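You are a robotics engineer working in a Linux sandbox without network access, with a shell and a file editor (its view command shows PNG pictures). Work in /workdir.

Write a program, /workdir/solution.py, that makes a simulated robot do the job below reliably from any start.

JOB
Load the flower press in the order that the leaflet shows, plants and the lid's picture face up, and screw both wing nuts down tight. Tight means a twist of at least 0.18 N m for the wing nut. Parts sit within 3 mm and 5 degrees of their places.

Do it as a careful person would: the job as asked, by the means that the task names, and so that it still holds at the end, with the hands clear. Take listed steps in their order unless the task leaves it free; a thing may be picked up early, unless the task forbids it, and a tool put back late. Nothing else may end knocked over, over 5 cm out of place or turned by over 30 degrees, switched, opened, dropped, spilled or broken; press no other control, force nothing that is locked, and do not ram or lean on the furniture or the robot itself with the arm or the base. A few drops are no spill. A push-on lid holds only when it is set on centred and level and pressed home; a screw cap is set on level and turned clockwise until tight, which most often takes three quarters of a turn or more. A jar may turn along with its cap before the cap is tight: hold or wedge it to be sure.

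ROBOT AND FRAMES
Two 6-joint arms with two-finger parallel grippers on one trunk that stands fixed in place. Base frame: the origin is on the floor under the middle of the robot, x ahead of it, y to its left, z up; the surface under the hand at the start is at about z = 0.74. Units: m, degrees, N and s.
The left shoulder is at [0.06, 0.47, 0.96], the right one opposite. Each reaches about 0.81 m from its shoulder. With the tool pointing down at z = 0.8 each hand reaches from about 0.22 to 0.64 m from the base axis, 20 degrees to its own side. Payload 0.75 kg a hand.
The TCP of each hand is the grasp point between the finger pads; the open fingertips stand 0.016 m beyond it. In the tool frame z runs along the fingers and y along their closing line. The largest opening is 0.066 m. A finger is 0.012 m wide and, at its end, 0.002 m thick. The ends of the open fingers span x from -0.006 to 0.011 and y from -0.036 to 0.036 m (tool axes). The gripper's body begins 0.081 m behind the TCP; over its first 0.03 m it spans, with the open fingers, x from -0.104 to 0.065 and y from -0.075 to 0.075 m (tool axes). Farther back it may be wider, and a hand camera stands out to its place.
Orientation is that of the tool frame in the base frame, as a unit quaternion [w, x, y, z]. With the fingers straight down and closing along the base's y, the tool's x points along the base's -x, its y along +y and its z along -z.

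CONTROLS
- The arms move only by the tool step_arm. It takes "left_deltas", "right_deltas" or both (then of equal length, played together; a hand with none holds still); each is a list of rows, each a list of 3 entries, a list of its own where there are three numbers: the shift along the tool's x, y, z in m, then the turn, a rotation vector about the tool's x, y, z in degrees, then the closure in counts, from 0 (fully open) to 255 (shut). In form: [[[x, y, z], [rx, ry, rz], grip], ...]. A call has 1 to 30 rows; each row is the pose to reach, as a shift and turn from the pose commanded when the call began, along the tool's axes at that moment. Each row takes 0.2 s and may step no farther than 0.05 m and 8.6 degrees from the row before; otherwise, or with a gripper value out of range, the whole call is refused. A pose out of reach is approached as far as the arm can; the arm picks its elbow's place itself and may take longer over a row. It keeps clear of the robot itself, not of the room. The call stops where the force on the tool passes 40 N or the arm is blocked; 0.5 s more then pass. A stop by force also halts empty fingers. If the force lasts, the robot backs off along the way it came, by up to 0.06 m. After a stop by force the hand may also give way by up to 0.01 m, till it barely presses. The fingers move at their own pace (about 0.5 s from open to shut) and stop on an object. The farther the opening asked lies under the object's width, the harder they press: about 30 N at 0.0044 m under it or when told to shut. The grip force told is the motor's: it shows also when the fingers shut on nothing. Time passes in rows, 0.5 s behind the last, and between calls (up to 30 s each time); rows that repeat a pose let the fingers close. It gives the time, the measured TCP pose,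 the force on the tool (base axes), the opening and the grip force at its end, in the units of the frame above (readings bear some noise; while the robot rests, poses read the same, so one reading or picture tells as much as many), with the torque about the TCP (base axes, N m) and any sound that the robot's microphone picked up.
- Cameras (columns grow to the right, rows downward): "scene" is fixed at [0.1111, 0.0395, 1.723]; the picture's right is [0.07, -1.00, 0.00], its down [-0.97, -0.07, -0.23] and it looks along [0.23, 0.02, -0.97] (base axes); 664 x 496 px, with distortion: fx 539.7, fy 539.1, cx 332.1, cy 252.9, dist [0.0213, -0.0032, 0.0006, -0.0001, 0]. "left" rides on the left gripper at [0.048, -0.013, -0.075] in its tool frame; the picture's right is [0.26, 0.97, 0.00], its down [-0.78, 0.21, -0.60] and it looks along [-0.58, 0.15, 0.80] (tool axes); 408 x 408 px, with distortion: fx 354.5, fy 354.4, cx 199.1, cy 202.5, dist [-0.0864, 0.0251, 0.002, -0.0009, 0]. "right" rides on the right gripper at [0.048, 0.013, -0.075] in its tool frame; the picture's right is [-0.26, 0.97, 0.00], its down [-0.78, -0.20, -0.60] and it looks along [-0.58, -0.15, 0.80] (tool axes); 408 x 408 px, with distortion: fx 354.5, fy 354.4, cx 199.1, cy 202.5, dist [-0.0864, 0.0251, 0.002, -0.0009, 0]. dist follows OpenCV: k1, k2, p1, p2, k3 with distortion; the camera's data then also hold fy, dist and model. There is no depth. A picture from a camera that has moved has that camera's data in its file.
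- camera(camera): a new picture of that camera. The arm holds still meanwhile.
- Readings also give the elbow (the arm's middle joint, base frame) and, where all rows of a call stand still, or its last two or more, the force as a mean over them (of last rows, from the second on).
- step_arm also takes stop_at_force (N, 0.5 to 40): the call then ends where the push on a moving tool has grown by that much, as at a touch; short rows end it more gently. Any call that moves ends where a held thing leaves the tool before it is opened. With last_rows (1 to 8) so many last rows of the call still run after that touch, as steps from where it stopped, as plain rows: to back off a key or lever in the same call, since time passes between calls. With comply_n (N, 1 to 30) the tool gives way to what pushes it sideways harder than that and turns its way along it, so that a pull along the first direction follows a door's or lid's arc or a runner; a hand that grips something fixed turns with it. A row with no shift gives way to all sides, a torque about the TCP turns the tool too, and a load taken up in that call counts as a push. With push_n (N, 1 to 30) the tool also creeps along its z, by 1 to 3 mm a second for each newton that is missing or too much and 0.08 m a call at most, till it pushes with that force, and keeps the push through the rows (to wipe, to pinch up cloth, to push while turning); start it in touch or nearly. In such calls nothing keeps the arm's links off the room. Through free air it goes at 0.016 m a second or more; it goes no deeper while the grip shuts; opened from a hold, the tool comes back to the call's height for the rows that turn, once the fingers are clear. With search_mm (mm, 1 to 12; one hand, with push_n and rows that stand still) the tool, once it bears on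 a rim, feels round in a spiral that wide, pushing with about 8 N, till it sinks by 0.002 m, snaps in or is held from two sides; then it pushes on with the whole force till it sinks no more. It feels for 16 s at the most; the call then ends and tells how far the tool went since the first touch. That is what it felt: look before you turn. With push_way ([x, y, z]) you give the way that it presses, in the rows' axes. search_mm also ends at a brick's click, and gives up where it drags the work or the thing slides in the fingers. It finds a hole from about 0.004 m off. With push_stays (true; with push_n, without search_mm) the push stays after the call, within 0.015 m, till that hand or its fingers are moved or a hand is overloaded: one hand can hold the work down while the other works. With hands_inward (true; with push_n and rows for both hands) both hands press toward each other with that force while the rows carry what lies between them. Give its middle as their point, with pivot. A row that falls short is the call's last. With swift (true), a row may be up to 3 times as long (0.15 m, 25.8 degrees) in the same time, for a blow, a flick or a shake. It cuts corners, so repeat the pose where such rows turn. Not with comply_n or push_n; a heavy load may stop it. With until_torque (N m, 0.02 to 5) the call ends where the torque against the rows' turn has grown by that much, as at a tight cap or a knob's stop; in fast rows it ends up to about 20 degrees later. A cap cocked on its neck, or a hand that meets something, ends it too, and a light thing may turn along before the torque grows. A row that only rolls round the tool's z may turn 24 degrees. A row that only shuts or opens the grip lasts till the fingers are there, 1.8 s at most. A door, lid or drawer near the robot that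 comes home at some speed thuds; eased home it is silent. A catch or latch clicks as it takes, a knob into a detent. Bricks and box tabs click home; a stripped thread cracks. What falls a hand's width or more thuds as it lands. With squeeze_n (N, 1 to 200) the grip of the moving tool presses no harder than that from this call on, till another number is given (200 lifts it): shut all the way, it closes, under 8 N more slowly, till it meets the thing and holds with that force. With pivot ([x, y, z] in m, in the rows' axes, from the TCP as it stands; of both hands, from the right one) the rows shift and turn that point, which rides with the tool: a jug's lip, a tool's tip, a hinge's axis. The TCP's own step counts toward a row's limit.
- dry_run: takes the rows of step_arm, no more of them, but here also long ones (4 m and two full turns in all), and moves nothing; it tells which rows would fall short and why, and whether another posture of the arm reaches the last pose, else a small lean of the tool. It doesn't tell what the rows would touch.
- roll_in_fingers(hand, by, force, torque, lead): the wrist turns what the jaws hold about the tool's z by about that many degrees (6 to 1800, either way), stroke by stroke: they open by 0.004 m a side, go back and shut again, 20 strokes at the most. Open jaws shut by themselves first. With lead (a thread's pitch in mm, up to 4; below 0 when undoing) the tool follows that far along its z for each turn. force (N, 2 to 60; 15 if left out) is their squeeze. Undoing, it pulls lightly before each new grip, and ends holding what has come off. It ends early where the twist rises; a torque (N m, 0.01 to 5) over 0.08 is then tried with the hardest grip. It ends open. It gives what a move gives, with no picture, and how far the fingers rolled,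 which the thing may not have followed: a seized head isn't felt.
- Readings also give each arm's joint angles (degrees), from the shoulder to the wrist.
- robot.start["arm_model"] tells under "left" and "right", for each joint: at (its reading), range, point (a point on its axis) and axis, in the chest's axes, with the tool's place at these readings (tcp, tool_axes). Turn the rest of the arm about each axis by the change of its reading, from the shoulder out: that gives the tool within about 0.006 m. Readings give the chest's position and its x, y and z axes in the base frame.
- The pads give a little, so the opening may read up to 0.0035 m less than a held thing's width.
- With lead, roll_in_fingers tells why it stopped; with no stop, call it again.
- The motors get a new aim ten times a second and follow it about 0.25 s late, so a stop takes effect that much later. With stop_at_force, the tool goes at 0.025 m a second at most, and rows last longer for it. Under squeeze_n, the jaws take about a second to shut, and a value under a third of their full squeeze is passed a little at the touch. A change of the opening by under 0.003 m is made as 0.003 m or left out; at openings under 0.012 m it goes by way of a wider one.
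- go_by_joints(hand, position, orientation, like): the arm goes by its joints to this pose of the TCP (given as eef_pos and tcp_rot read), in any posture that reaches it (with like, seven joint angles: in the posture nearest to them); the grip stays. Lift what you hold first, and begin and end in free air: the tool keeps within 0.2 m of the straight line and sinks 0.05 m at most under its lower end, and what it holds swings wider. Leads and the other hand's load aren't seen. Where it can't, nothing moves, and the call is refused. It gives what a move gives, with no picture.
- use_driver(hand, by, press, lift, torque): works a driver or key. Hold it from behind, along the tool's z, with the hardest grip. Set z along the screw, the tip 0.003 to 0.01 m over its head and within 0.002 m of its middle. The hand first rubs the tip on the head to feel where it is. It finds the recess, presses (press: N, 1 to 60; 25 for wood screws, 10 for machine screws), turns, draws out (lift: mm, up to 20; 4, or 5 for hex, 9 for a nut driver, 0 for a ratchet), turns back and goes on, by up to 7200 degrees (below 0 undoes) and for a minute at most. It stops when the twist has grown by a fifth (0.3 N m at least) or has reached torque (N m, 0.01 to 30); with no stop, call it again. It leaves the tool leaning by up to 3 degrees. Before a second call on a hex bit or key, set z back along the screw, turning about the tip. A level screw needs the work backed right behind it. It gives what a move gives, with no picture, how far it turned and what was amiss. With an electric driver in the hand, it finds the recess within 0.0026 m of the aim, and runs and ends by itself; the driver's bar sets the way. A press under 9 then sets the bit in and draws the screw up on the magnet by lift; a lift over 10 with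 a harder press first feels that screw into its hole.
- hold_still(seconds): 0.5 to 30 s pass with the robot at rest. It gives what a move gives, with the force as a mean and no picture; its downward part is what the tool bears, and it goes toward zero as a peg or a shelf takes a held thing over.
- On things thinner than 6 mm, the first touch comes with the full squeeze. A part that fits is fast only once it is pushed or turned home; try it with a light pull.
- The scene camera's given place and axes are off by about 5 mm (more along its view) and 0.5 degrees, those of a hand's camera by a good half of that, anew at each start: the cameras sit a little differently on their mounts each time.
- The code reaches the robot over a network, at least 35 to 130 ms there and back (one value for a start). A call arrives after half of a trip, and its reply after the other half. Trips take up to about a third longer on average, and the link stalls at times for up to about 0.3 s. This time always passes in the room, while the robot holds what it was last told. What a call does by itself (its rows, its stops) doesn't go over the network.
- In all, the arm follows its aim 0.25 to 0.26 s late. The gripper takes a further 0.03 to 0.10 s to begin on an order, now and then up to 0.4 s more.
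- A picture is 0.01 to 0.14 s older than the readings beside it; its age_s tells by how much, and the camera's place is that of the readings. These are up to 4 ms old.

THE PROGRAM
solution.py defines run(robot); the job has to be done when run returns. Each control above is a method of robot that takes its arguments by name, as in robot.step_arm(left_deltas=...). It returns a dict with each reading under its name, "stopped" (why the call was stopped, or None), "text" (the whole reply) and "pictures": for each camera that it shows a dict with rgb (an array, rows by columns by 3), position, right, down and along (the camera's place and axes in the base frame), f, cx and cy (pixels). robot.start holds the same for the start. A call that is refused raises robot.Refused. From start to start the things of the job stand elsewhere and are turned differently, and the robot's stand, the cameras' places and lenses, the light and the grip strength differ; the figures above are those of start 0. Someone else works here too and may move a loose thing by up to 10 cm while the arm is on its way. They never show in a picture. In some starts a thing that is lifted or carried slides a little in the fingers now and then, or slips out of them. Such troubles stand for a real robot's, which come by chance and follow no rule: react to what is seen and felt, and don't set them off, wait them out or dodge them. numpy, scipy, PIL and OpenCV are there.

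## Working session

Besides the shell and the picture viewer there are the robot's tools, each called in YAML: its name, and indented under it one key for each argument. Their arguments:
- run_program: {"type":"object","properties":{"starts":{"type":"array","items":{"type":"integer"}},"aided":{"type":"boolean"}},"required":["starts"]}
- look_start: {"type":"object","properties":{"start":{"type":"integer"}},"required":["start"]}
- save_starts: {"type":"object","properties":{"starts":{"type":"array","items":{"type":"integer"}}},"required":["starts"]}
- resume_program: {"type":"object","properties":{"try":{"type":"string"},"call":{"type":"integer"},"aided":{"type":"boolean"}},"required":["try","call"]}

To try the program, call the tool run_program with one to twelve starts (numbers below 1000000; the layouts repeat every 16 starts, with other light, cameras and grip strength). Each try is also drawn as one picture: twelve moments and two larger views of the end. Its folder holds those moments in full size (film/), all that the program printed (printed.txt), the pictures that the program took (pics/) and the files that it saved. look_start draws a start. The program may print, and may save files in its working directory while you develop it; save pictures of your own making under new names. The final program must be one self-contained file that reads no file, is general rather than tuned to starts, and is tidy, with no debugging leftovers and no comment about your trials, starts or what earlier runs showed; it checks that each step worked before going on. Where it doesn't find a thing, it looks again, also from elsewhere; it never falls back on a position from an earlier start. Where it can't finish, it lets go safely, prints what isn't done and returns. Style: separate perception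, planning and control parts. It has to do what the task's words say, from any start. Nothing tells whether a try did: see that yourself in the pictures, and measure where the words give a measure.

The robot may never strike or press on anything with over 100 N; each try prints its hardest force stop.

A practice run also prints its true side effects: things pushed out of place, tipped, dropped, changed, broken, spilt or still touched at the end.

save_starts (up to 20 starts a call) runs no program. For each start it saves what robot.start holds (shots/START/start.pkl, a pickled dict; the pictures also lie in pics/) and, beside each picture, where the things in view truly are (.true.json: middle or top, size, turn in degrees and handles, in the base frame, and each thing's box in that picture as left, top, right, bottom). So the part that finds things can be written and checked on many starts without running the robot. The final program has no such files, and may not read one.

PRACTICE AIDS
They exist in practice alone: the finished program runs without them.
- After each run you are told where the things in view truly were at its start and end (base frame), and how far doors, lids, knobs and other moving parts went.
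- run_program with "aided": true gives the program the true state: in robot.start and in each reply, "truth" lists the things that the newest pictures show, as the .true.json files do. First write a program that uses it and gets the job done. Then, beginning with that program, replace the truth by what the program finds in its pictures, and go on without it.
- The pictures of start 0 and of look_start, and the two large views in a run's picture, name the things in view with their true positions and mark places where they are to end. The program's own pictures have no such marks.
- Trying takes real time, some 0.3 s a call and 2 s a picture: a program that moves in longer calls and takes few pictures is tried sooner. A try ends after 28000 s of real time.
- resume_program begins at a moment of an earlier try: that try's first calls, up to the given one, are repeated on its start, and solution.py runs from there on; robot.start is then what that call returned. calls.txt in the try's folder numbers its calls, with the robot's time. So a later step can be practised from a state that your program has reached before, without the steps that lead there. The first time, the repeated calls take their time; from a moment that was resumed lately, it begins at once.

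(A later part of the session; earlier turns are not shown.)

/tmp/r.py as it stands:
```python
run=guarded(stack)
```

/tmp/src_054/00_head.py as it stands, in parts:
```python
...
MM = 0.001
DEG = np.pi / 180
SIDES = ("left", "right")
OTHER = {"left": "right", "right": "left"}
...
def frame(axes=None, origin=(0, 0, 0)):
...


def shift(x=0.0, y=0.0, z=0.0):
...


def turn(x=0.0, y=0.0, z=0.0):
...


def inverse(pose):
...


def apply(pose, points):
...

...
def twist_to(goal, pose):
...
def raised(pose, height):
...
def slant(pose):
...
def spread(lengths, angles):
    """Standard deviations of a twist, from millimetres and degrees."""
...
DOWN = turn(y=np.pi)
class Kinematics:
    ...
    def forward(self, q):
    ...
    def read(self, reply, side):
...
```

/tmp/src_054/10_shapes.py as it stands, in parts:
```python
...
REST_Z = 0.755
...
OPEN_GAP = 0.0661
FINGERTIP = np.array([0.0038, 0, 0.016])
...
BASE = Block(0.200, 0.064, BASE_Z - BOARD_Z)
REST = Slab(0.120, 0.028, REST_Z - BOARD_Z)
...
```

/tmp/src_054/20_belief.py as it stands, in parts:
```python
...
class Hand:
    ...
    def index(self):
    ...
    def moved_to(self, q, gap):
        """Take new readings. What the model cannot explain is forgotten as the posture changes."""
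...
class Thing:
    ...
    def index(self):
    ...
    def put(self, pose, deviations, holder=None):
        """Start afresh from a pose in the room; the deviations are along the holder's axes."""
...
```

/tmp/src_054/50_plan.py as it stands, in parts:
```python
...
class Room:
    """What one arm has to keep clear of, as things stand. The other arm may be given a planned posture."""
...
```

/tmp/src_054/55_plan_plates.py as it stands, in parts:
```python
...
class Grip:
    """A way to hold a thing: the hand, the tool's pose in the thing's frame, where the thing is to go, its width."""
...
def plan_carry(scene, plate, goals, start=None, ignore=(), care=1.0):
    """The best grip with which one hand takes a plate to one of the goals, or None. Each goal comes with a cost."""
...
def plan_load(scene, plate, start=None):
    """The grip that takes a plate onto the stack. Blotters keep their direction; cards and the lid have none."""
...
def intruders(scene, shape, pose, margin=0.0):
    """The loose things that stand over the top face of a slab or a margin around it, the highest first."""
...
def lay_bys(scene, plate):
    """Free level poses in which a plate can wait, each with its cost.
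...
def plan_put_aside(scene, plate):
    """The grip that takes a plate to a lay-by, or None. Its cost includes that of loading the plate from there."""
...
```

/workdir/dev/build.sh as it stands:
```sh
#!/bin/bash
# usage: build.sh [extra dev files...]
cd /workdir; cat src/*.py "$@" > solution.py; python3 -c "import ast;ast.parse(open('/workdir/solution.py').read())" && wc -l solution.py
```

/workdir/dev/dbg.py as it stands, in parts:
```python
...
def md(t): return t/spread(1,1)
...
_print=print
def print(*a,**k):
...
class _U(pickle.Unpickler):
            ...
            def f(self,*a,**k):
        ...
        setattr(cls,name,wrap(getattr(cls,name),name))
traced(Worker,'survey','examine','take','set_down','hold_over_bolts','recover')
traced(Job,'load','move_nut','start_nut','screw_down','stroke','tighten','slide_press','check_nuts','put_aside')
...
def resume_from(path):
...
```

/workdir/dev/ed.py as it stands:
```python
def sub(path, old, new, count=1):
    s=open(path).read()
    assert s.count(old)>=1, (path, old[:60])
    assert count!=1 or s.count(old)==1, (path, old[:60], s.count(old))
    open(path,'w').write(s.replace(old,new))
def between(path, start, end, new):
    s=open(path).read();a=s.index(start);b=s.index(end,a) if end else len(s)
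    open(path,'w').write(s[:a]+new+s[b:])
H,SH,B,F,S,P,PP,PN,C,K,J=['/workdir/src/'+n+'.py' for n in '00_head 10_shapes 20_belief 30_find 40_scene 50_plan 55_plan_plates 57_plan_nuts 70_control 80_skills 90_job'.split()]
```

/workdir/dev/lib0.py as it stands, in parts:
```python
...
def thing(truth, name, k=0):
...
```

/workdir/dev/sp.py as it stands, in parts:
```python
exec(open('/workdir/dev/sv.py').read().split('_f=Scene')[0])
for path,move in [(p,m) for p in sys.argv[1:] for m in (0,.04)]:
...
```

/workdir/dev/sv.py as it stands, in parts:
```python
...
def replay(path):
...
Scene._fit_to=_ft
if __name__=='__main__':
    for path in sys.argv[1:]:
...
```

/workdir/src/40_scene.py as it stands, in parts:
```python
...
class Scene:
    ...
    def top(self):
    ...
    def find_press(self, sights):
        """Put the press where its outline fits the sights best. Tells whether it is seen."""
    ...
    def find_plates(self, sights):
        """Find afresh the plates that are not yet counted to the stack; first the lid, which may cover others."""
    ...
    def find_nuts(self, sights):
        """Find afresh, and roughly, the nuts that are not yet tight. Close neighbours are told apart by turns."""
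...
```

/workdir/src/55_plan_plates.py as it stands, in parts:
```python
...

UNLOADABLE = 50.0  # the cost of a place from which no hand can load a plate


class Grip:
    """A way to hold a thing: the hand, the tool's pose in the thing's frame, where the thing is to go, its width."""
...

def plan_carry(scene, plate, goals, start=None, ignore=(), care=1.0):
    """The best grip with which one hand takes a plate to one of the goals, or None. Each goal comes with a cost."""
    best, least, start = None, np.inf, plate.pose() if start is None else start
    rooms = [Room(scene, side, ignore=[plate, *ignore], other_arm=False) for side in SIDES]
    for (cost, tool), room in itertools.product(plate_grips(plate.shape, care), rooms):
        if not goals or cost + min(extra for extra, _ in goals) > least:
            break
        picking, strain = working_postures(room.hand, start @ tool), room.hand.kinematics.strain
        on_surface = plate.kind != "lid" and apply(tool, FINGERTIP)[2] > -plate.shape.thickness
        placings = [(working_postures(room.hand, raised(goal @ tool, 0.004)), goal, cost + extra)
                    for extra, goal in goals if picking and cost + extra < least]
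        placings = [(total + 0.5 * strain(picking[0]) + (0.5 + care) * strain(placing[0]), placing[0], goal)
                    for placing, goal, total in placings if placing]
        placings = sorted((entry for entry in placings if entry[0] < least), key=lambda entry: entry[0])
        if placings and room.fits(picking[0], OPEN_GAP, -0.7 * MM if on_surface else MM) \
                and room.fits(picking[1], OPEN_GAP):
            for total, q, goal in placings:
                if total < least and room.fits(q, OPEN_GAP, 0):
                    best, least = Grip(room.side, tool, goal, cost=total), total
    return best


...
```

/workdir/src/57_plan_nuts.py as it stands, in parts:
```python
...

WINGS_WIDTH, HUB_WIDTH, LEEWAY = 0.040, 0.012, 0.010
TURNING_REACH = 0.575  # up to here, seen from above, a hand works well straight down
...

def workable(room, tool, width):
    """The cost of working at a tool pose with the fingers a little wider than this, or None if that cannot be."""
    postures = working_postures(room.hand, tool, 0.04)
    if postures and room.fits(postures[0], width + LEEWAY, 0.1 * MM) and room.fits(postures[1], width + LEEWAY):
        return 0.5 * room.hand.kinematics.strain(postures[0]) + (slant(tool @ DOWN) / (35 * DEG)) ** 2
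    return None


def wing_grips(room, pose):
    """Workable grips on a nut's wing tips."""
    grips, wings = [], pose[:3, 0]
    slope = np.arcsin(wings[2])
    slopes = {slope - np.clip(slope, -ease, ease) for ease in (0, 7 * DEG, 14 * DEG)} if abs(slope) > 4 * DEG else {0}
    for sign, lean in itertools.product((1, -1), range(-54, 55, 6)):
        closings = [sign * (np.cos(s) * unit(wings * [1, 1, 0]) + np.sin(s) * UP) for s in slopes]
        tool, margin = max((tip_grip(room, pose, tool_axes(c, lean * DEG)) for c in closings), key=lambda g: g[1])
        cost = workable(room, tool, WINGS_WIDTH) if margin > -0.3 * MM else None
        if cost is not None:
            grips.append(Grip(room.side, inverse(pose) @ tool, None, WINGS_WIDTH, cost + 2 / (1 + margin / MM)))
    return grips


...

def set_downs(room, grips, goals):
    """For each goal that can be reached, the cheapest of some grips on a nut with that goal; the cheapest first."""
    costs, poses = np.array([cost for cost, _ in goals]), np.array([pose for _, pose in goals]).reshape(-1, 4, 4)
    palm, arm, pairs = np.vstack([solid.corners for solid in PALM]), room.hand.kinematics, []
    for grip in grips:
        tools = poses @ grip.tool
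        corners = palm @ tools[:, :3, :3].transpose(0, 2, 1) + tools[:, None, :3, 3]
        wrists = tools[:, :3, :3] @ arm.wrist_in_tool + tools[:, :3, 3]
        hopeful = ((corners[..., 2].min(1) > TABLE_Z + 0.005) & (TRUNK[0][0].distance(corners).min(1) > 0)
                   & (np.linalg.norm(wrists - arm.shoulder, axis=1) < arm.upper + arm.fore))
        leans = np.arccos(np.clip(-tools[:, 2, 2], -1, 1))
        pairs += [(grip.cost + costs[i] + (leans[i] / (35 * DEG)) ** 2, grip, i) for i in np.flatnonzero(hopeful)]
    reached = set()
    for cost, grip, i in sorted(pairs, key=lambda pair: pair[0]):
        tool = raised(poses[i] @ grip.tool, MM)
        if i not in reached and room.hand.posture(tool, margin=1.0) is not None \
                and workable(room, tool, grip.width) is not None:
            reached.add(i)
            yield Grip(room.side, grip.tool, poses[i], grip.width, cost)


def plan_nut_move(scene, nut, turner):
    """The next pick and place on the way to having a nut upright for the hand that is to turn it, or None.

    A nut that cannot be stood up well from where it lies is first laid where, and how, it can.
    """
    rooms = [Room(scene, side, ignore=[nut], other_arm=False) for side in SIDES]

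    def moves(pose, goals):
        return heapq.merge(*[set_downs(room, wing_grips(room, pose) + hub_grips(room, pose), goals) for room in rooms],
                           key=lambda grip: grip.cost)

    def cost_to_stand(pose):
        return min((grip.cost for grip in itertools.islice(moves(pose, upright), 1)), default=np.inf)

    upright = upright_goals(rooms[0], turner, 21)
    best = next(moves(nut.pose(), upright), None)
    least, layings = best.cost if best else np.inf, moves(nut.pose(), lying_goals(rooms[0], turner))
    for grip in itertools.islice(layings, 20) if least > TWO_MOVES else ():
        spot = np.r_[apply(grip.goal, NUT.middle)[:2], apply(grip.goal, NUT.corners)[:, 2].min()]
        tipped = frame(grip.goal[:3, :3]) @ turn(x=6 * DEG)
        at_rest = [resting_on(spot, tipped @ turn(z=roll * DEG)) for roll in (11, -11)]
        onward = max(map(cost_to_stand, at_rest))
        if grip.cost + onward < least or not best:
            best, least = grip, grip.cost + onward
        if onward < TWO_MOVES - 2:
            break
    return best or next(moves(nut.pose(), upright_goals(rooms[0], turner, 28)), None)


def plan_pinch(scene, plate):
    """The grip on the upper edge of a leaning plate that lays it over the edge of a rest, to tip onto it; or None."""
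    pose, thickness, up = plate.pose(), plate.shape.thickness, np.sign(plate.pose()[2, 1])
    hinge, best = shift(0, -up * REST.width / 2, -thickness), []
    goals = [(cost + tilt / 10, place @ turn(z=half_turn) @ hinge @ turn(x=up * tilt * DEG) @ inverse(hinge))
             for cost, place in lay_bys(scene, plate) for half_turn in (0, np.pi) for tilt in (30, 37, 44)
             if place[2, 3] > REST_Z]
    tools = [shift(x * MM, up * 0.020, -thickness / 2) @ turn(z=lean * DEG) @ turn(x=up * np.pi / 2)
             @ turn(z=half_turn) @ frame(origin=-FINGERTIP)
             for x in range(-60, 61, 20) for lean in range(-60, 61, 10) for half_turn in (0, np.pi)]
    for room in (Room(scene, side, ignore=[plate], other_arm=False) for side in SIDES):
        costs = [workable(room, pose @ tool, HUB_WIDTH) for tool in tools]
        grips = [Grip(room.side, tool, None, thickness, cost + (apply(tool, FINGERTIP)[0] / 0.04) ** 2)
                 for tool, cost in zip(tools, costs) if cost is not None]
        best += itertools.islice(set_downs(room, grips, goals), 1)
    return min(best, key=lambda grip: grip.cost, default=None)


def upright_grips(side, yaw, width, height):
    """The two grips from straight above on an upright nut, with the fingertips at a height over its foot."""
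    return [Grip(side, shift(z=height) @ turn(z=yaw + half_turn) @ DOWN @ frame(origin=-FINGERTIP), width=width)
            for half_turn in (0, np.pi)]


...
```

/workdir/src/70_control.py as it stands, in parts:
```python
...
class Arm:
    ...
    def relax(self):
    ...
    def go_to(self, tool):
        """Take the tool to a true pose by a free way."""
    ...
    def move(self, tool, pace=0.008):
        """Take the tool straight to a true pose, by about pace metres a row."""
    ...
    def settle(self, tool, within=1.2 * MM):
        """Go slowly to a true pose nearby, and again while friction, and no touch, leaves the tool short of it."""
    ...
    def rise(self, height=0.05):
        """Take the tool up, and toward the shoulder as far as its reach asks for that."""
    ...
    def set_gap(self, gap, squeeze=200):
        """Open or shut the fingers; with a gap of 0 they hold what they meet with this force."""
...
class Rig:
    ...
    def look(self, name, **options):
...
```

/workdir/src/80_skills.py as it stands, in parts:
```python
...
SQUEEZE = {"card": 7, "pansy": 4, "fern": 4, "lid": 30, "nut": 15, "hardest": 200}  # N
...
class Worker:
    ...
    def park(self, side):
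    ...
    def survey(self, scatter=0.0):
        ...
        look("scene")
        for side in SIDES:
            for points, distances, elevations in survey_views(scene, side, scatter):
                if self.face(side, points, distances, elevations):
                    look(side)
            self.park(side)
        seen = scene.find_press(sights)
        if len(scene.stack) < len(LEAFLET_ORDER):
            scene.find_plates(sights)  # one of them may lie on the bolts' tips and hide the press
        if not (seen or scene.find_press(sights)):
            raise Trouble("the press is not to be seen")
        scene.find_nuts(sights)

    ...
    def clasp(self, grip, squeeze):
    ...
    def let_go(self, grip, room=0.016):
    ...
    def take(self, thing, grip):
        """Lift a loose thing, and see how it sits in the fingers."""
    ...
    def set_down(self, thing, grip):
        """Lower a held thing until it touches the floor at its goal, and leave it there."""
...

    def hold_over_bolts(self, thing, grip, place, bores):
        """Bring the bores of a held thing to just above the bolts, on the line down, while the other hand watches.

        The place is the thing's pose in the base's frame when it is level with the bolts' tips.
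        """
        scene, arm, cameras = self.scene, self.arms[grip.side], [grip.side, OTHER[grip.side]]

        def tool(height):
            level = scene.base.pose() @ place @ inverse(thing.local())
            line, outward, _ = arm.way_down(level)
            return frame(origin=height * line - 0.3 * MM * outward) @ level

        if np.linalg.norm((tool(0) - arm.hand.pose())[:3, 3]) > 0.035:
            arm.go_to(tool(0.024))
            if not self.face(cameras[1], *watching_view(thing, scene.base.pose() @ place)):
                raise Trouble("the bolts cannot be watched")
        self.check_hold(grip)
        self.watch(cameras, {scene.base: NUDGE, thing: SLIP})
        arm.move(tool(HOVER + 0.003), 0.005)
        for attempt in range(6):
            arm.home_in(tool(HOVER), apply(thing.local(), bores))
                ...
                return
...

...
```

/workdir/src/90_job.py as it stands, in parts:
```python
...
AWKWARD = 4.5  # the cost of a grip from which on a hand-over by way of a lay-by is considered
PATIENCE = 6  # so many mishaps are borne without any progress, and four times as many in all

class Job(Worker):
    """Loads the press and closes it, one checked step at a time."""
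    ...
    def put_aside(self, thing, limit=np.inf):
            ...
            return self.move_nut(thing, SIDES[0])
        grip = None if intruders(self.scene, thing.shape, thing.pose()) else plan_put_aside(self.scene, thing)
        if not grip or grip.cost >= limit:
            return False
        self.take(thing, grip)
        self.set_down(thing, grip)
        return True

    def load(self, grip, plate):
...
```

```bash
cd /workdir; cat > /tmp/e.py <<'E'
exec(open('dev/ed.py').read())
def cut(path,start,end):
    s=open(path).read();a=s.index(start);b=s.index(end,a);open(path,'w').write(s[:a]+s[b:]);return s[a:b]
workable=cut(PN,'def workable(','def wing_grips(')
set_downs=cut(PN,'def set_downs(','def plan_nut_move(').replace('some grips on a nut with','some grips on a thing with')
cut(PN,'def plan_pinch(','def upright_grips(')
sub(PN,'WINGS_WIDTH, HUB_WIDTH, LEEWAY = 0.040, 0.012, 0.010','WINGS_WIDTH, HUB_WIDTH = 0.040, 0.012')
sub(PP,'''UNLOADABLE = 50.0  # the cost of a place from which no hand can load a plate
''','''UNLOADABLE = 50.0  # the cost of a place from which no hand can load a plate
LEEWAY = 0.010  # by so much the fingers are opened wider than what they are to take
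EDGE_WIDTH = 0.012  # and as that wide the edge of a leaning plate is taken
''')
sub(PP,'def plan_carry(',workable+set_downs+'def plan_carry(')
open(PP,'a').write('''

def plan_lay_flat(scene, plate):
    """The pinch on the upper edge of a leaning plate that lays it against a rest, ready to tip onto that; or None."""
    pose, thickness, up = plate.pose(), plate.shape.thickness, np.sign(plate.pose()[2, 1])
    hinge, best = shift(0, -up * REST.width / 2, -thickness), []
    goals = [(cost + tilt / 10, place @ turn(z=half_turn) @ hinge @ turn(x=up * tilt * DEG) @ inverse(hinge))
             for cost, place in lay_bys(scene, plate) if place[2, 3] > REST_Z
             for half_turn in (0, np.pi) for tilt in (30, 37, 44)]
    tools = [shift(x * MM, up * 0.020, -thickness / 2) @ turn(z=lean * DEG) @ turn(x=up * np.pi / 2)
             @ turn(z=half_turn) @ frame(origin=-FINGERTIP)
             for x in range(-60, 61, 20) for lean in range(-60, 61, 10) for half_turn in (0, np.pi)]
    for room in (Room(scene, side, ignore=[plate], other_arm=False) for side in SIDES):
        costs = [workable(room, pose @ tool, EDGE_WIDTH) for tool in tools]
        grips = [Grip(room.side, tool, None, thickness, cost + (apply(tool, FINGERTIP)[0] / 0.04) ** 2)
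                 for tool, cost in zip(tools, costs) if cost is not None]
        best += itertools.islice(set_downs(room, grips, goals), 1)
    return min(best, key=lambda grip: grip.cost, default=None)
''')
sub(K,'''    def hold_over_bolts(self, thing, grip, place, bores):
''','''    def lay_flat(self, plate, grip):
        """Pinch the upper edge of a leaning plate, lay it against a rest, and draw back so that it tips onto that."""
        arm = self.arms[grip.side]
        self.park(OTHER[grip.side])
        arm.go_to(raised(plate.pose() @ grip.tool, 0.04))
        arm.set_gap(EDGE_WIDTH + LEEWAY)
        for distance in (0.018, 0):
            self.rig.look(grip.side, without=[plate])
            arm.settle(plate.pose() @ grip.tool @ shift(z=-distance))
        self.clasp(grip, SQUEEZE[plate.kind])
        plate.put(plate.pose(), spread(2, 4), arm.hand)
        arm.rise()
        arm.go_to(raised(grip.goal @ grip.tool, 0.04))
        self.rig.look(grip.side, without=[plate])
        arm.move(raised(grip.goal @ grip.tool, 0.008))
        arm.settle(raised(grip.goal @ grip.tool, MM), 2 * MM)
        self.let_go(grip, LEEWAY)
        plate.put(grip.goal, spread(5, 10))
        arm.move(arm.hand.pose() @ shift(z=-0.02), 0.003)
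        arm.rise()
        arm.set_gap(OPEN_GAP)

    def hold_over_bolts(self, thing, grip, place, bores):
''')
sub(J,'''        grip = None if intruders(self.scene, thing.shape, thing.pose()) else plan_put_aside(self.scene, thing)
        if not grip or grip.cost >= limit:
            return False
        self.take(thing, grip)
        self.set_down(thing, grip)
        return True
''','''        if intruders(self.scene, thing.shape, thing.pose()):
            return False
        grip = plan_put_aside(self.scene, thing)
        pinch = not grip and abs(thing.pose()[2, 1]) > np.sin(STEEP) and plan_lay_flat(self.scene, thing)
        if pinch:
            self.lay_flat(thing, pinch)
        elif grip and grip.cost < limit:
            self.take(thing, grip)
            self.set_down(thing, grip)
        else:
            return False
        return True
''')
sub(J,'''PATIENCE = 6''','''STEEP = 30 * DEG  # a plate that leans more than this may be taken by its upper edge
PATIENCE = 6''')
sub(K,"scene.find_plates(sights)  # one of them may lie on the bolts' tips and hide the press","scene.find_plates(sights)  # one of them may have fallen on the press, and hide it")
E
python3 /tmp/e.py; sed -i "s/traced(Worker,'survey',/traced(Worker,'lay_flat','survey',/" dev/dbg.py
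cat dev/r.py; echo "resume_from('/workdir/runs/054_start173/survey0201.pkl')" > dev/r.py
cat >> dev/r.py <<'E'
_i=Job.__init__
def init2(self,robot):
    s=Job.survey;_i(self,robot);Job.survey=s
Job.__init__=init2
_st=Job.step
def step2(self):
    if len(self.scene.stack)>=4: raise SystemExit
    _st(self)
Job.step=step2
_w=Job.work
def work2(self):
    try: _w(self)
    except SystemExit: pass
Job.work=work2
E
dev/build.sh dev/dbg.py dev/r.py; export OMP_NUM_THREADS=1; cat > /tmp/pl.py <<'E'
exec(open('/workdir/dev/sv.py').read().split("if __name__")[0])
sc,sights,T=replay('runs/054_start173/survey0201.pkl');sc.find_press(sights);sc.find_plates(sights);sc.find_press(sights);sc.find_nuts(sights)
p=intruders(sc,BASE,sc.top().pose())[-1];print(p.kind,slant(p.pose())/DEG,intruders(sc,p.shape,p.pose()),plan_load(sc,p),plan_put_aside(sc,p))
g=plan_lay_flat(sc,p);print(g.side,g.cost,g.goal,slant(p.pose()@g.tool@DOWN)/DEG)
E
python3 /tmp/pl.py
```

```text
resume_from('/workdir/runs/050_start134/s0732.pkl')
_sd=Job.screw_down
def _screw(self,*a):
    _sd(self,*a)
    for i in range(4):
        r=self.rig.robot.camera(camera='scene');DBG['calls']+=1;log('WAIT',TT(r));self.rig.call('hold_still',seconds=5)
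Job.screw_down=_screw
_s3=Arm.send
def _send3(self,poses,**o):
    try: return _s3(self,poses,**o)
    finally: log('SENT n%d wind %.0f gap %.1f'%(len(poses),self.wind()/DEG,self.hand.gap/MM),TT(self.rig.reply))
Arm.send=_send3
2999 solution.py
card 57.8354371909884 [] None None
left 11.15599210170954 [[ 0.    0.8  -0.6   0.42]
 [-1.    0.   -0.    0.16]
 [ 0.    0.6   0.8   0.77]
 [ 0.    0.    0.    1.  ]] 49.628961375936655
```

resume_program:
  try: "054_start173"
  call: 201
  aided: true

```text
start 173: the program ran to its end; ended at 942 s after 203 calls; force stops 0; side effects: none; picture: runs/055_start173/film.png
truly, at the start (base frame, m): flower press base middle [0.505, 0.055, 0.769], turned -90.0 degrees; corrugated card middle [0.33, 0.17, 0.757], turned -89.0 degrees; pansy blotter middle [0.33, -0.062, 0.767], turned -91.0 degrees; corrugated card middle [0.418, 0.17, 0.757], turned -92.0 degrees; fern blotter middle [0.418, -0.06, 0.767], turned -89.0 degrees; corrugated card middle [0.59, 0.17, 0.757], turned -89.0 degrees; flower press lid middle [0.373, -0.149, 0.758], turned -168.0 degrees; wing nut middle [0.451, 0.318, 0.747], turned 171.0 degrees; wing nut middle [0.557, -0.21, 0.747], turned -164.0 degrees; flower press board middle [0.455, 0.055, 0.747], turned -90.0 degrees
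truly, at the end (base frame, m): flower press base middle [0.51, 0.051, 0.769], turned -90.0 degrees; corrugated card middle [0.511, 0.05, 0.766], turned -90.0 degrees; pansy blotter middle [0.511, 0.05, 0.763], turned -90.0 degrees; corrugated card middle [0.511, 0.05, 0.76], turned -90.0 degrees; fern blotter middle [0.511, 0.05, 0.769], turned -90.0 degrees; corrugated card middle [0.59, 0.17, 0.757], turned -89.0 degrees; flower press lid middle [0.388, -0.204, 0.75], turned -175.0 degrees; wing nut middle [0.451, 0.318, 0.747], turned 171.0 degrees; wing nut middle [0.557, -0.21, 0.747], turned -164.0 degrees
Trying again, as the left arm was stopped in row 7 (left hand): the held thing left the tool; the commanded pose is now the measured one
Not done: put on the card; put on the lid; tighten the left wing nut; tighten the right wing nut; put the press back in its place; check that the wing nuts hold.
calls 404 robot s 942 real s 465 cpu 109
```

```bash
cd /workdir/runs/055_start173; grep -v "aim\|miss\|pic cand" log.txt | cut -c1-210 | awk '$1>=224 && $1<=345' | grep -v "pic " | head -70; awk '$1>=225 && $1<=256' moves.txt | cut -c1-150; ls v02[2-5]*
```

```text
 225  529    FIND_PRESS 
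 225  529    -> False
 225  529    FIND_PRESS 
 225  529    -> True
 225  529  => base@[509  49 758] t0 lid@[ 392 -210  756] t6 card@[593 165 759] t0 fern@[421 -65 757] t0 card@[506  49 790] t58 nut@[452 303 748] t98 nut@[ 563 -225  745] t80
 225  529    vs lid[ 4 -6  0] y0 t6/6 card[ 3 -5  0] y1 t0/0 fern[ 4 -6  0] y1 t0/0 card[ 4 -4 -1] y-0 t58/62 nut[ 2 -5 -1] y2 t98/96 nut[ 4 -5  0] y-2 t80/96
 225  529  SEAT card@[506  49 790] t58
 225  529  -> False
 225  529  PUT_ASIDE card@[506  49 790] t58 50.0
 225  529    LAY_FLAT card@[506  49 790] t58 grip(left w4 lean90 x-20 c11.3)->[414 164 768] t44 lean63
 248  599  SURVEY
 270  662    FIND_PRESS 
 270  662    -> True
 270  662  => base@[510  48 758] t0 lid@[ 392 -210  756] t6 card@[416 163 759] t0 card@[592 165 759] t0 fern@[421 -65 757] t0 nut@[451 303 749] t102 nut@[ 563 -224  745] t79
 270  662    vs lid[ 4 -6  0] y0 t6/6 card[ 2 -5  0] y0 t0/0 card[ 2 -5  0] y1 t0/0 fern[ 4 -6  0] y1 t0/0 nut[ 1 -5  0] y3 t102/96 nut[ 4 -5  0] y-5 t79/96
 270  662  LOAD grip(left w56 lean16 x-15 c2.0)->[510  48 768] t0 lean16 card@[416 163 759] t0
 270  662    TAKE card@[416 163 759] t0 grip(left w56 lean16 x-15 c2.0)->[510  48 768] t0 lean16
 275  682        vs card[-1  0  0] y0 t0/0
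 277  684        vs card[-1  0  0] y0 t0/0
 286  694        vs card[-1  0 -1] y0 t0/0
 286  694    HOLD_OVER_BOLTS card@[415 165 802] t0 grip(left w56 lean16 x-15 c2.0)->[510  48 768] t0 lean16 [ 0.  0. 38.] 
 291  710        vs base[0 1 0] y0 t0/0 card[0 1 0] y0 t0/0
 304  736        vs card[0 1 1] y-0 t0/0
 307  740        vs card[0 1 0] y-0 t0/0
 307  740    AT [-0.9 -0.8  3.9 -0.9 -1.2  3.9]
 310  742      vs card[0 1 0] y-0 t0/0 base[0 1 0] y0 t0/0
 310  742    AT [ 0.5  0.5 -3.8  0.5  0.3 -3.7]
 315  749      vs card[0 1 0] y0 t0/0 base[0 1 0] y0 t0/0
 315  749    SEAT card@[512  46 768] t0
 315  749    -> True
 315  749  LOAD grip(left w56 lean24 x-15 c2.3)->[511  48 770] t0 lean24 fern@[420 -65 757] t0
 315  749    TAKE fern@[420 -65 757] t0 grip(left w56 lean24 x-15 c2.3)->[511  48 770] t0 lean24
 321  763        vs fern[1 0 0] y1 t0/0
 323  765        vs fern[1 0 0] y1 t0/0
 331  777      TEXT stopped in row 7 (left hand): the held thing left the tool; the commanded pose is now the measured one
 331  777      !! the left arm was stopped in row 7 (left hand): the held thing left the tool; the commanded pose is now the measured one
 331  777    !! the left arm was stopped in row 7 (left hand): the held thing left the tool; the commanded pose is now the measured one
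 331  777  PRINT Trying again, as the left arm was stopped in row 7 (left hand): the held thing left the tool; the commanded pose is now the measured one
 331  777  RECOVER
 340  793  SURVEY
225 r n15 q [ -0.3 -37.4 133.9   0.2  83.7  -0.6] cmd-q [ 0.3 -0.   0.1  0.2 -0.4  0.5] F [0.1, 0.9, 1.5] gap 66.0 
226 l n24 q [ 18.8  41.3  62.7  45.7  82.  -50.6] cmd-q [ 0.1 -0.7 -0.8  0.7 -0.  -0.7] F [-3.9, 1.3, -0.2] gap 66.0 
227 l n11 q [ 23.6  62.6  43.8  58.   81.6 -64.1] cmd-q [ 0.3 -1.  -0.8  0.6 -0.  -0.7] F [-4.4, 2.3, 1.2] gap 66.0 
228 l n3 q [ 23.6  62.7  43.5  58.1  81.3 -64.8] cmd-q [ 0.2 -1.1 -0.6  0.4  0.2  0.1] F [-0.7, -0.6, -0.4] gap 21.8 
230 l n11 q [ 22.1  65.2  43.5  58.4  81.7 -68.3] cmd-q [-0.2 -0.5 -1.2  0.4  0.4  0.5] F [1.2, -0.3, 0.8] gap 21.8 
231 l n2 q [ 22.1  65.7  43.3  58.3  81.8 -66.8] cmd-q [ 0.3 -0.9 -1.1  0.1  0.3  0.4] F [-5.3, 2.1, 0.8] gap 21.8 
232 l n3 q [ 22.2  65.6  42.7  58.   81.4 -66.8] cmd-q [ 0.3 -2.4 -0.5  0.4  0.3 -0.4] F [5.9, -2.3, -1.3] gap 21.8 
233 l n2 q [ 22.2  65.5  43.9  58.2  82.2 -67.2] cmd-q [-0.2 -2.4 -0.3  0.7  0.2 -0.3] F [3.6, -1.6, -1.3] gap 21.8 
235 l n7 q [ 23.7  66.3  42.8  58.9  80.1 -67.4] cmd-q [ 0.2 -0.8 -0.7  0.5 -0.2 -0.1] F [-5.1, 3.2, 0.8] gap 21.8 
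236 l n3 q [ 23.7  66.3  44.2  59.   79.5 -67.4] cmd-q [-0.3 -0.8 -1.   0.1  0.4  0.5] F [1.9, 0.3, 0.0] gap 21.8 
237 l n3 q [ 23.6  66.4  42.8  58.8  80.6 -67.1] cmd-q [-0.2 -0.8 -1.3  0.1  0.2  0.3] F [-5.6, 2.7, 1.4] gap 21.8 
238 l n2 q [ 23.6  66.4  43.   58.7  80.  -67.3] cmd-q [ 0.3 -1.6 -0.4  0.2 -0.  -0.1] F [3.1, -1.7, -0.2] gap 21.8 
239 l n3 q [ 23.7  66.3  43.2  58.7  80.1 -67.2] cmd-q [ 0.2 -1.5 -0.6  0.2 -0.2 -0.2] F [2.2, 0.0, 1.2] gap 3.5 
240 l n8 q [ 23.7  61.3  43.6  58.   82.7 -63.1] cmd-q [-0.2 -2.4 -1.3  0.2  0.2  0.2] F [0.2, -0.3, -1.5] gap 3.5 
241 l n12 q [ 14.   47.2  84.8  59.6  84.  -80.4] cmd-q [-0.2 -1.8 -0.6  0.3  0.5 -0. ] F [3.1, -1.2, -1.9] gap 3.5 
243 l n6 q [ 14.2  51.7  83.   59.9  82.5 -82.9] cmd-q [ 0.1 -0.4 -1.2  0.2  0.3 -0.2] F [-2.7, 1.7, 2.0] gap 3.5 
244 l n4 q [ 14.2  52.7  82.6  59.6  82.2 -83.4] cmd-q [-0.4 -0.4 -1.   0.2  0.3 -0.3] F [-3.0, 0.7, 2.6] gap 3.5 
245 l n3 q [ 14.2  52.7  82.6  59.5  82.2 -83.3] cmd-q [-0.4 -0.4 -1.   0.3  0.3 -0.3] F [0.8, 0.7, -0.6] gap 14.5 
246 l n8 q [ 12.1  52.4  81.4  58.2  84.3 -82.8] cmd-q [-0.2 -2.1 -1.3 -0.1  0.6  0.5] F [-0.1, -0.1, -1.6] gap 14.5 
247 l n8 q [ 12.   46.1  82.9  57.6  87.1 -78.8] cmd-q [-0.2 -2.2 -0.2  0.3  0.5  0.6] F [3.4, -1.1, -1.3] gap 14.5 
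248 l n3 q [ 12.   46.   83.   57.6  87.5 -78.4] cmd-q [-0.2 -2.1 -0.3  0.3  0.1  0.2] F [-0.6, 0.0, -1.2] gap 66.0 
249 l n24 q [  0.7 -31.8 129.6   5.   84.5  -6.3] cmd-q [-0.  -0.8  0.2 -0.2 -0.2  0.5] F [1.7, 0.3, 0.3] gap 66.0 
250 l n6 q [ -0.4 -38.6 133.9   0.3  84.1  -0.1] cmd-q [ 0.2 -0.6 -0.  -0.1 -0.1  0.5] F [1.0, 0.4, 1.6] gap 66.0 
252 l n24 q [  0.  -35.3 139.9  61.6  67.1  34.9] cmd-q [-0.   0.4 -0.6  0.8  0.2 -0. ] F [-0.1, -0.5, 2.1] gap 66.0 
253 l n12 q [  2.2 -21.7 145.3  80.1  57.7  25.2] cmd-q [ 0.4 -0.6  0.   0.4 -0.2 -0.2] F [0.8, 0.1, 1.3] gap 66.0 
255 l n13 q [ 27.6   5.5 130.9 102.   57.7  -0.3] cmd-q [ 0.3 -0.5 -0.9  0.5  0.3 -0.6] F [-1.8, 1.4, 0.7] gap 66.0 
v0221_right.jpg
v0223_right.jpg
v0229_left.jpg
v0234_left.jpg
v0242_left.jpg
v0251_scene.jpg
v0254_left.jpg
v0256_left.jpg
v0259_left.jpg
```

```bash
cd /workdir; ls runs/054_start172/s0[56]*.pkl; cat > dev/r.py <<'E'
import glob
resume_from(sorted(f for f in glob.glob('/workdir/runs/054_start172/s0*.pkl') if int(f[-8:-4])<716)[-1])
RELAX=False
def work3(self):
    rig=self.rig;arm=self.arms['left']
    for side,hand in self.scene.hands.items(): hand.moved_to(hand.kinematics.read(rig.reply,side),rig.reply[side+'_finger_gap'])
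    arm.command=arm.kinematics.forward(arm.hand.q+np.array([-0.1,0.1,0.3,0.,0.8,-0.4])*DEG);arm.closure=252;arm.bias=np.zeros(6)
    def show(t): _print(t,'read-cmd',md(twist_to(arm.kinematics.forward(arm.hand.q),arm.command)),'tip',apply(arm.hand.pose(),FINGERTIP)/MM,rig.reply['left_ft_force'],'SHORT' if 'out of reach' in rig.reply['text'] else '')
    show('start')
    if RELAX: arm.relax();show('relaxed')
    arm.set_gap(0.0218);show('open')
    arm.move(raised(arm.hand.pose(),0.005),0.003);show('up5')
    arm.set_gap(0.056);arm.rise();show('risen')
Job.work=work3
Job.park=lambda *a:None
E
dev/build.sh dev/dbg.py dev/r.py
```

```text
runs/054_start172/s0537.pkl
runs/054_start172/s0543.pkl
runs/054_start172/s0548.pkl
runs/054_start172/s0579.pkl
runs/054_start172/s0585.pkl
runs/054_start172/s0590.pkl
runs/054_start172/s0611.pkl
runs/054_start172/s0617.pkl
2999 solution.py
```

resume_program:
  try: "054_start172"
  call: 716
  aided: true

```text
start 172: the program ran to its end; ended at 1668 s after 4 calls; force stops 0; side effects: none; picture: runs/056_start172/film.png
truly, at the start (base frame, m): flower press base middle [0.5, 0.074, 0.769], turned -90.0 degrees; corrugated card middle [0.325, 0.189, 0.757], turned -89.0 degrees; pansy blotter middle [0.325, -0.041, 0.756], turned -91.0 degrees; corrugated card middle [0.413, 0.189, 0.757], turned -91.0 degrees; fern blotter middle [0.413, -0.041, 0.756], turned -89.0 degrees; corrugated card middle [0.585, 0.19, 0.757], turned -88.0 degrees; flower press lid middle [0.404, -0.075, 0.763], turned 1.0 degrees; wing nut middle [0.528, 0.207, 0.753], turned -89.0 degrees; wing nut middle [0.529, -0.127, 0.753], turned 102.0 degrees; flower press board middle [0.45, 0.074, 0.747], turned -90.0 degrees
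truly, at the end (base frame, m): flower press base middle [0.507, 0.066, 0.769], turned -94.0 degrees; corrugated card middle [0.506, 0.067, 0.766], turned -94.0 degrees; pansy blotter middle [0.507, 0.066, 0.763], turned -94.0 degrees; corrugated card middle [0.507, 0.066, 0.76], turned -94.0 degrees; fern blotter middle [0.506, 0.067, 0.769], turned -94.0 degrees; corrugated card middle [0.506, 0.067, 0.772], turned -94.0 degrees; flower press lid middle [0.506, 0.067, 0.78], turned -94.0 degrees; wing nut middle [0.37, 0.159, 0.756], turned -138.0 degrees; wing nut middle [0.512, 0.142, 0.798], turned -164.0 degrees; flower press board middle [0.451, 0.074, 0.747], turned -90.0 degrees; flower press leaflet middle [0.74, 0.055, 0.873], turned -90.0 degrees; giraffe leaflet middle [0.939, 0.28, 0.873], turned -90.0 degrees
start read-cmd [ 3.2 -3.5  2.5 -0.7 -1.   0.3] tip [520.5 147.1 786. ] [6.9, -3.7, 9.9] 
open read-cmd [ 3.4 -3.7  3.2  1.1  1.5 -0. ] tip [520.7 146.9 786.6] [-0.9, 0.7, 3.2] SHORT
up5 read-cmd [ -9.2   5.2 -27.7   1.8   2.5   0.1] tip [519.9 147.  788.7] [3.6, -1.4, -1.3] 
risen read-cmd [ -7.2   5.6 -30.1   2.1   2.6   0.2] tip [519.9 147.9 836.8] [-1.0, -0.6, -2.8] 
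Not done: tighten the left wing nut; tighten the right wing nut; put the press back in its place; check that the wing nuts hold.
calls 621 robot s 1668 real s 11 cpu 2
```

```bash
cd /workdir; sed -i 's/RELAX=False/RELAX=True/' dev/r.py; dev/build.sh dev/dbg.py dev/r.py
```

```text
2999 solution.py
```

resume_program:
  try: "054_start172"
  call: 716
  aided: true

```text
start 172: the program ran to its end; ended at 1669 s after 5 calls; force stops 0; side effects: none; picture: runs/057_start172/film.png
truly, at the start (base frame, m): flower press base middle [0.5, 0.074, 0.769], turned -90.0 degrees; corrugated card middle [0.325, 0.189, 0.757], turned -89.0 degrees; pansy blotter middle [0.325, -0.041, 0.756], turned -91.0 degrees; corrugated card middle [0.413, 0.189, 0.757], turned -91.0 degrees; fern blotter middle [0.413, -0.041, 0.756], turned -89.0 degrees; corrugated card middle [0.585, 0.19, 0.757], turned -88.0 degrees; flower press lid middle [0.404, -0.075, 0.763], turned 1.0 degrees; wing nut middle [0.528, 0.207, 0.753], turned -89.0 degrees; wing nut middle [0.529, -0.127, 0.753], turned 102.0 degrees; flower press board middle [0.45, 0.074, 0.747], turned -90.0 degrees
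truly, at the end (base frame, m): flower press base middle [0.507, 0.066, 0.769], turned -94.0 degrees; corrugated card middle [0.506, 0.066, 0.766], turned -94.0 degrees; pansy blotter middle [0.507, 0.066, 0.763], turned -94.0 degrees; corrugated card middle [0.507, 0.066, 0.76], turned -94.0 degrees; fern blotter middle [0.506, 0.066, 0.769], turned -94.0 degrees; corrugated card middle [0.506, 0.066, 0.772], turned -94.0 degrees; flower press lid middle [0.506, 0.067, 0.78], turned -94.0 degrees; wing nut middle [0.37, 0.159, 0.756], turned -138.0 degrees; wing nut middle [0.512, 0.142, 0.798], turned -164.0 degrees; flower press board middle [0.451, 0.074, 0.747], turned -90.0 degrees; flower press leaflet middle [0.74, 0.055, 0.873], turned -90.0 degrees; giraffe leaflet middle [0.939, 0.28, 0.873], turned -90.0 degrees
start read-cmd [ 3.2 -3.5  2.5 -0.7 -1.   0.3] tip [520.5 147.1 786. ] [6.9, -3.7, 9.9] 
relaxed read-cmd [ -5.4   3.8 -15.5   1.1   1.5  -0. ] tip [520.5 147.  786.1] [1.3, 0.3, 3.1] 
open read-cmd [ -5.3   3.3 -15.    1.    1.5   0. ] tip [520.6 146.5 786.6] [1.3, -0.6, 3.5] 
up5 read-cmd [ -9.5   5.8 -26.6   2.    2.8   0.1] tip [519.5 147.3 789.7] [-1.7, 1.1, -1.9] 
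risen read-cmd [ -8.    6.  -30.2   2.1   2.8   0.3] tip [520.  146.3 837.3] [-0.5, -0.7, -2.5] 
Not done: tighten the left wing nut; tighten the right wing nut; put the press back in its place; check that the wing nuts hold.
calls 622 robot s 1669 real s 12 cpu 1
```

```bash
cd /workdir; dev/build.sh dev/dbg.py; cp -r src /tmp/src_058; awk 'length>120' src/*.py | wc -l; df -h /workdir | tail -1
```

```text
2984 solution.py
0
/dev/vda        252G   11G   71G  14% /
```

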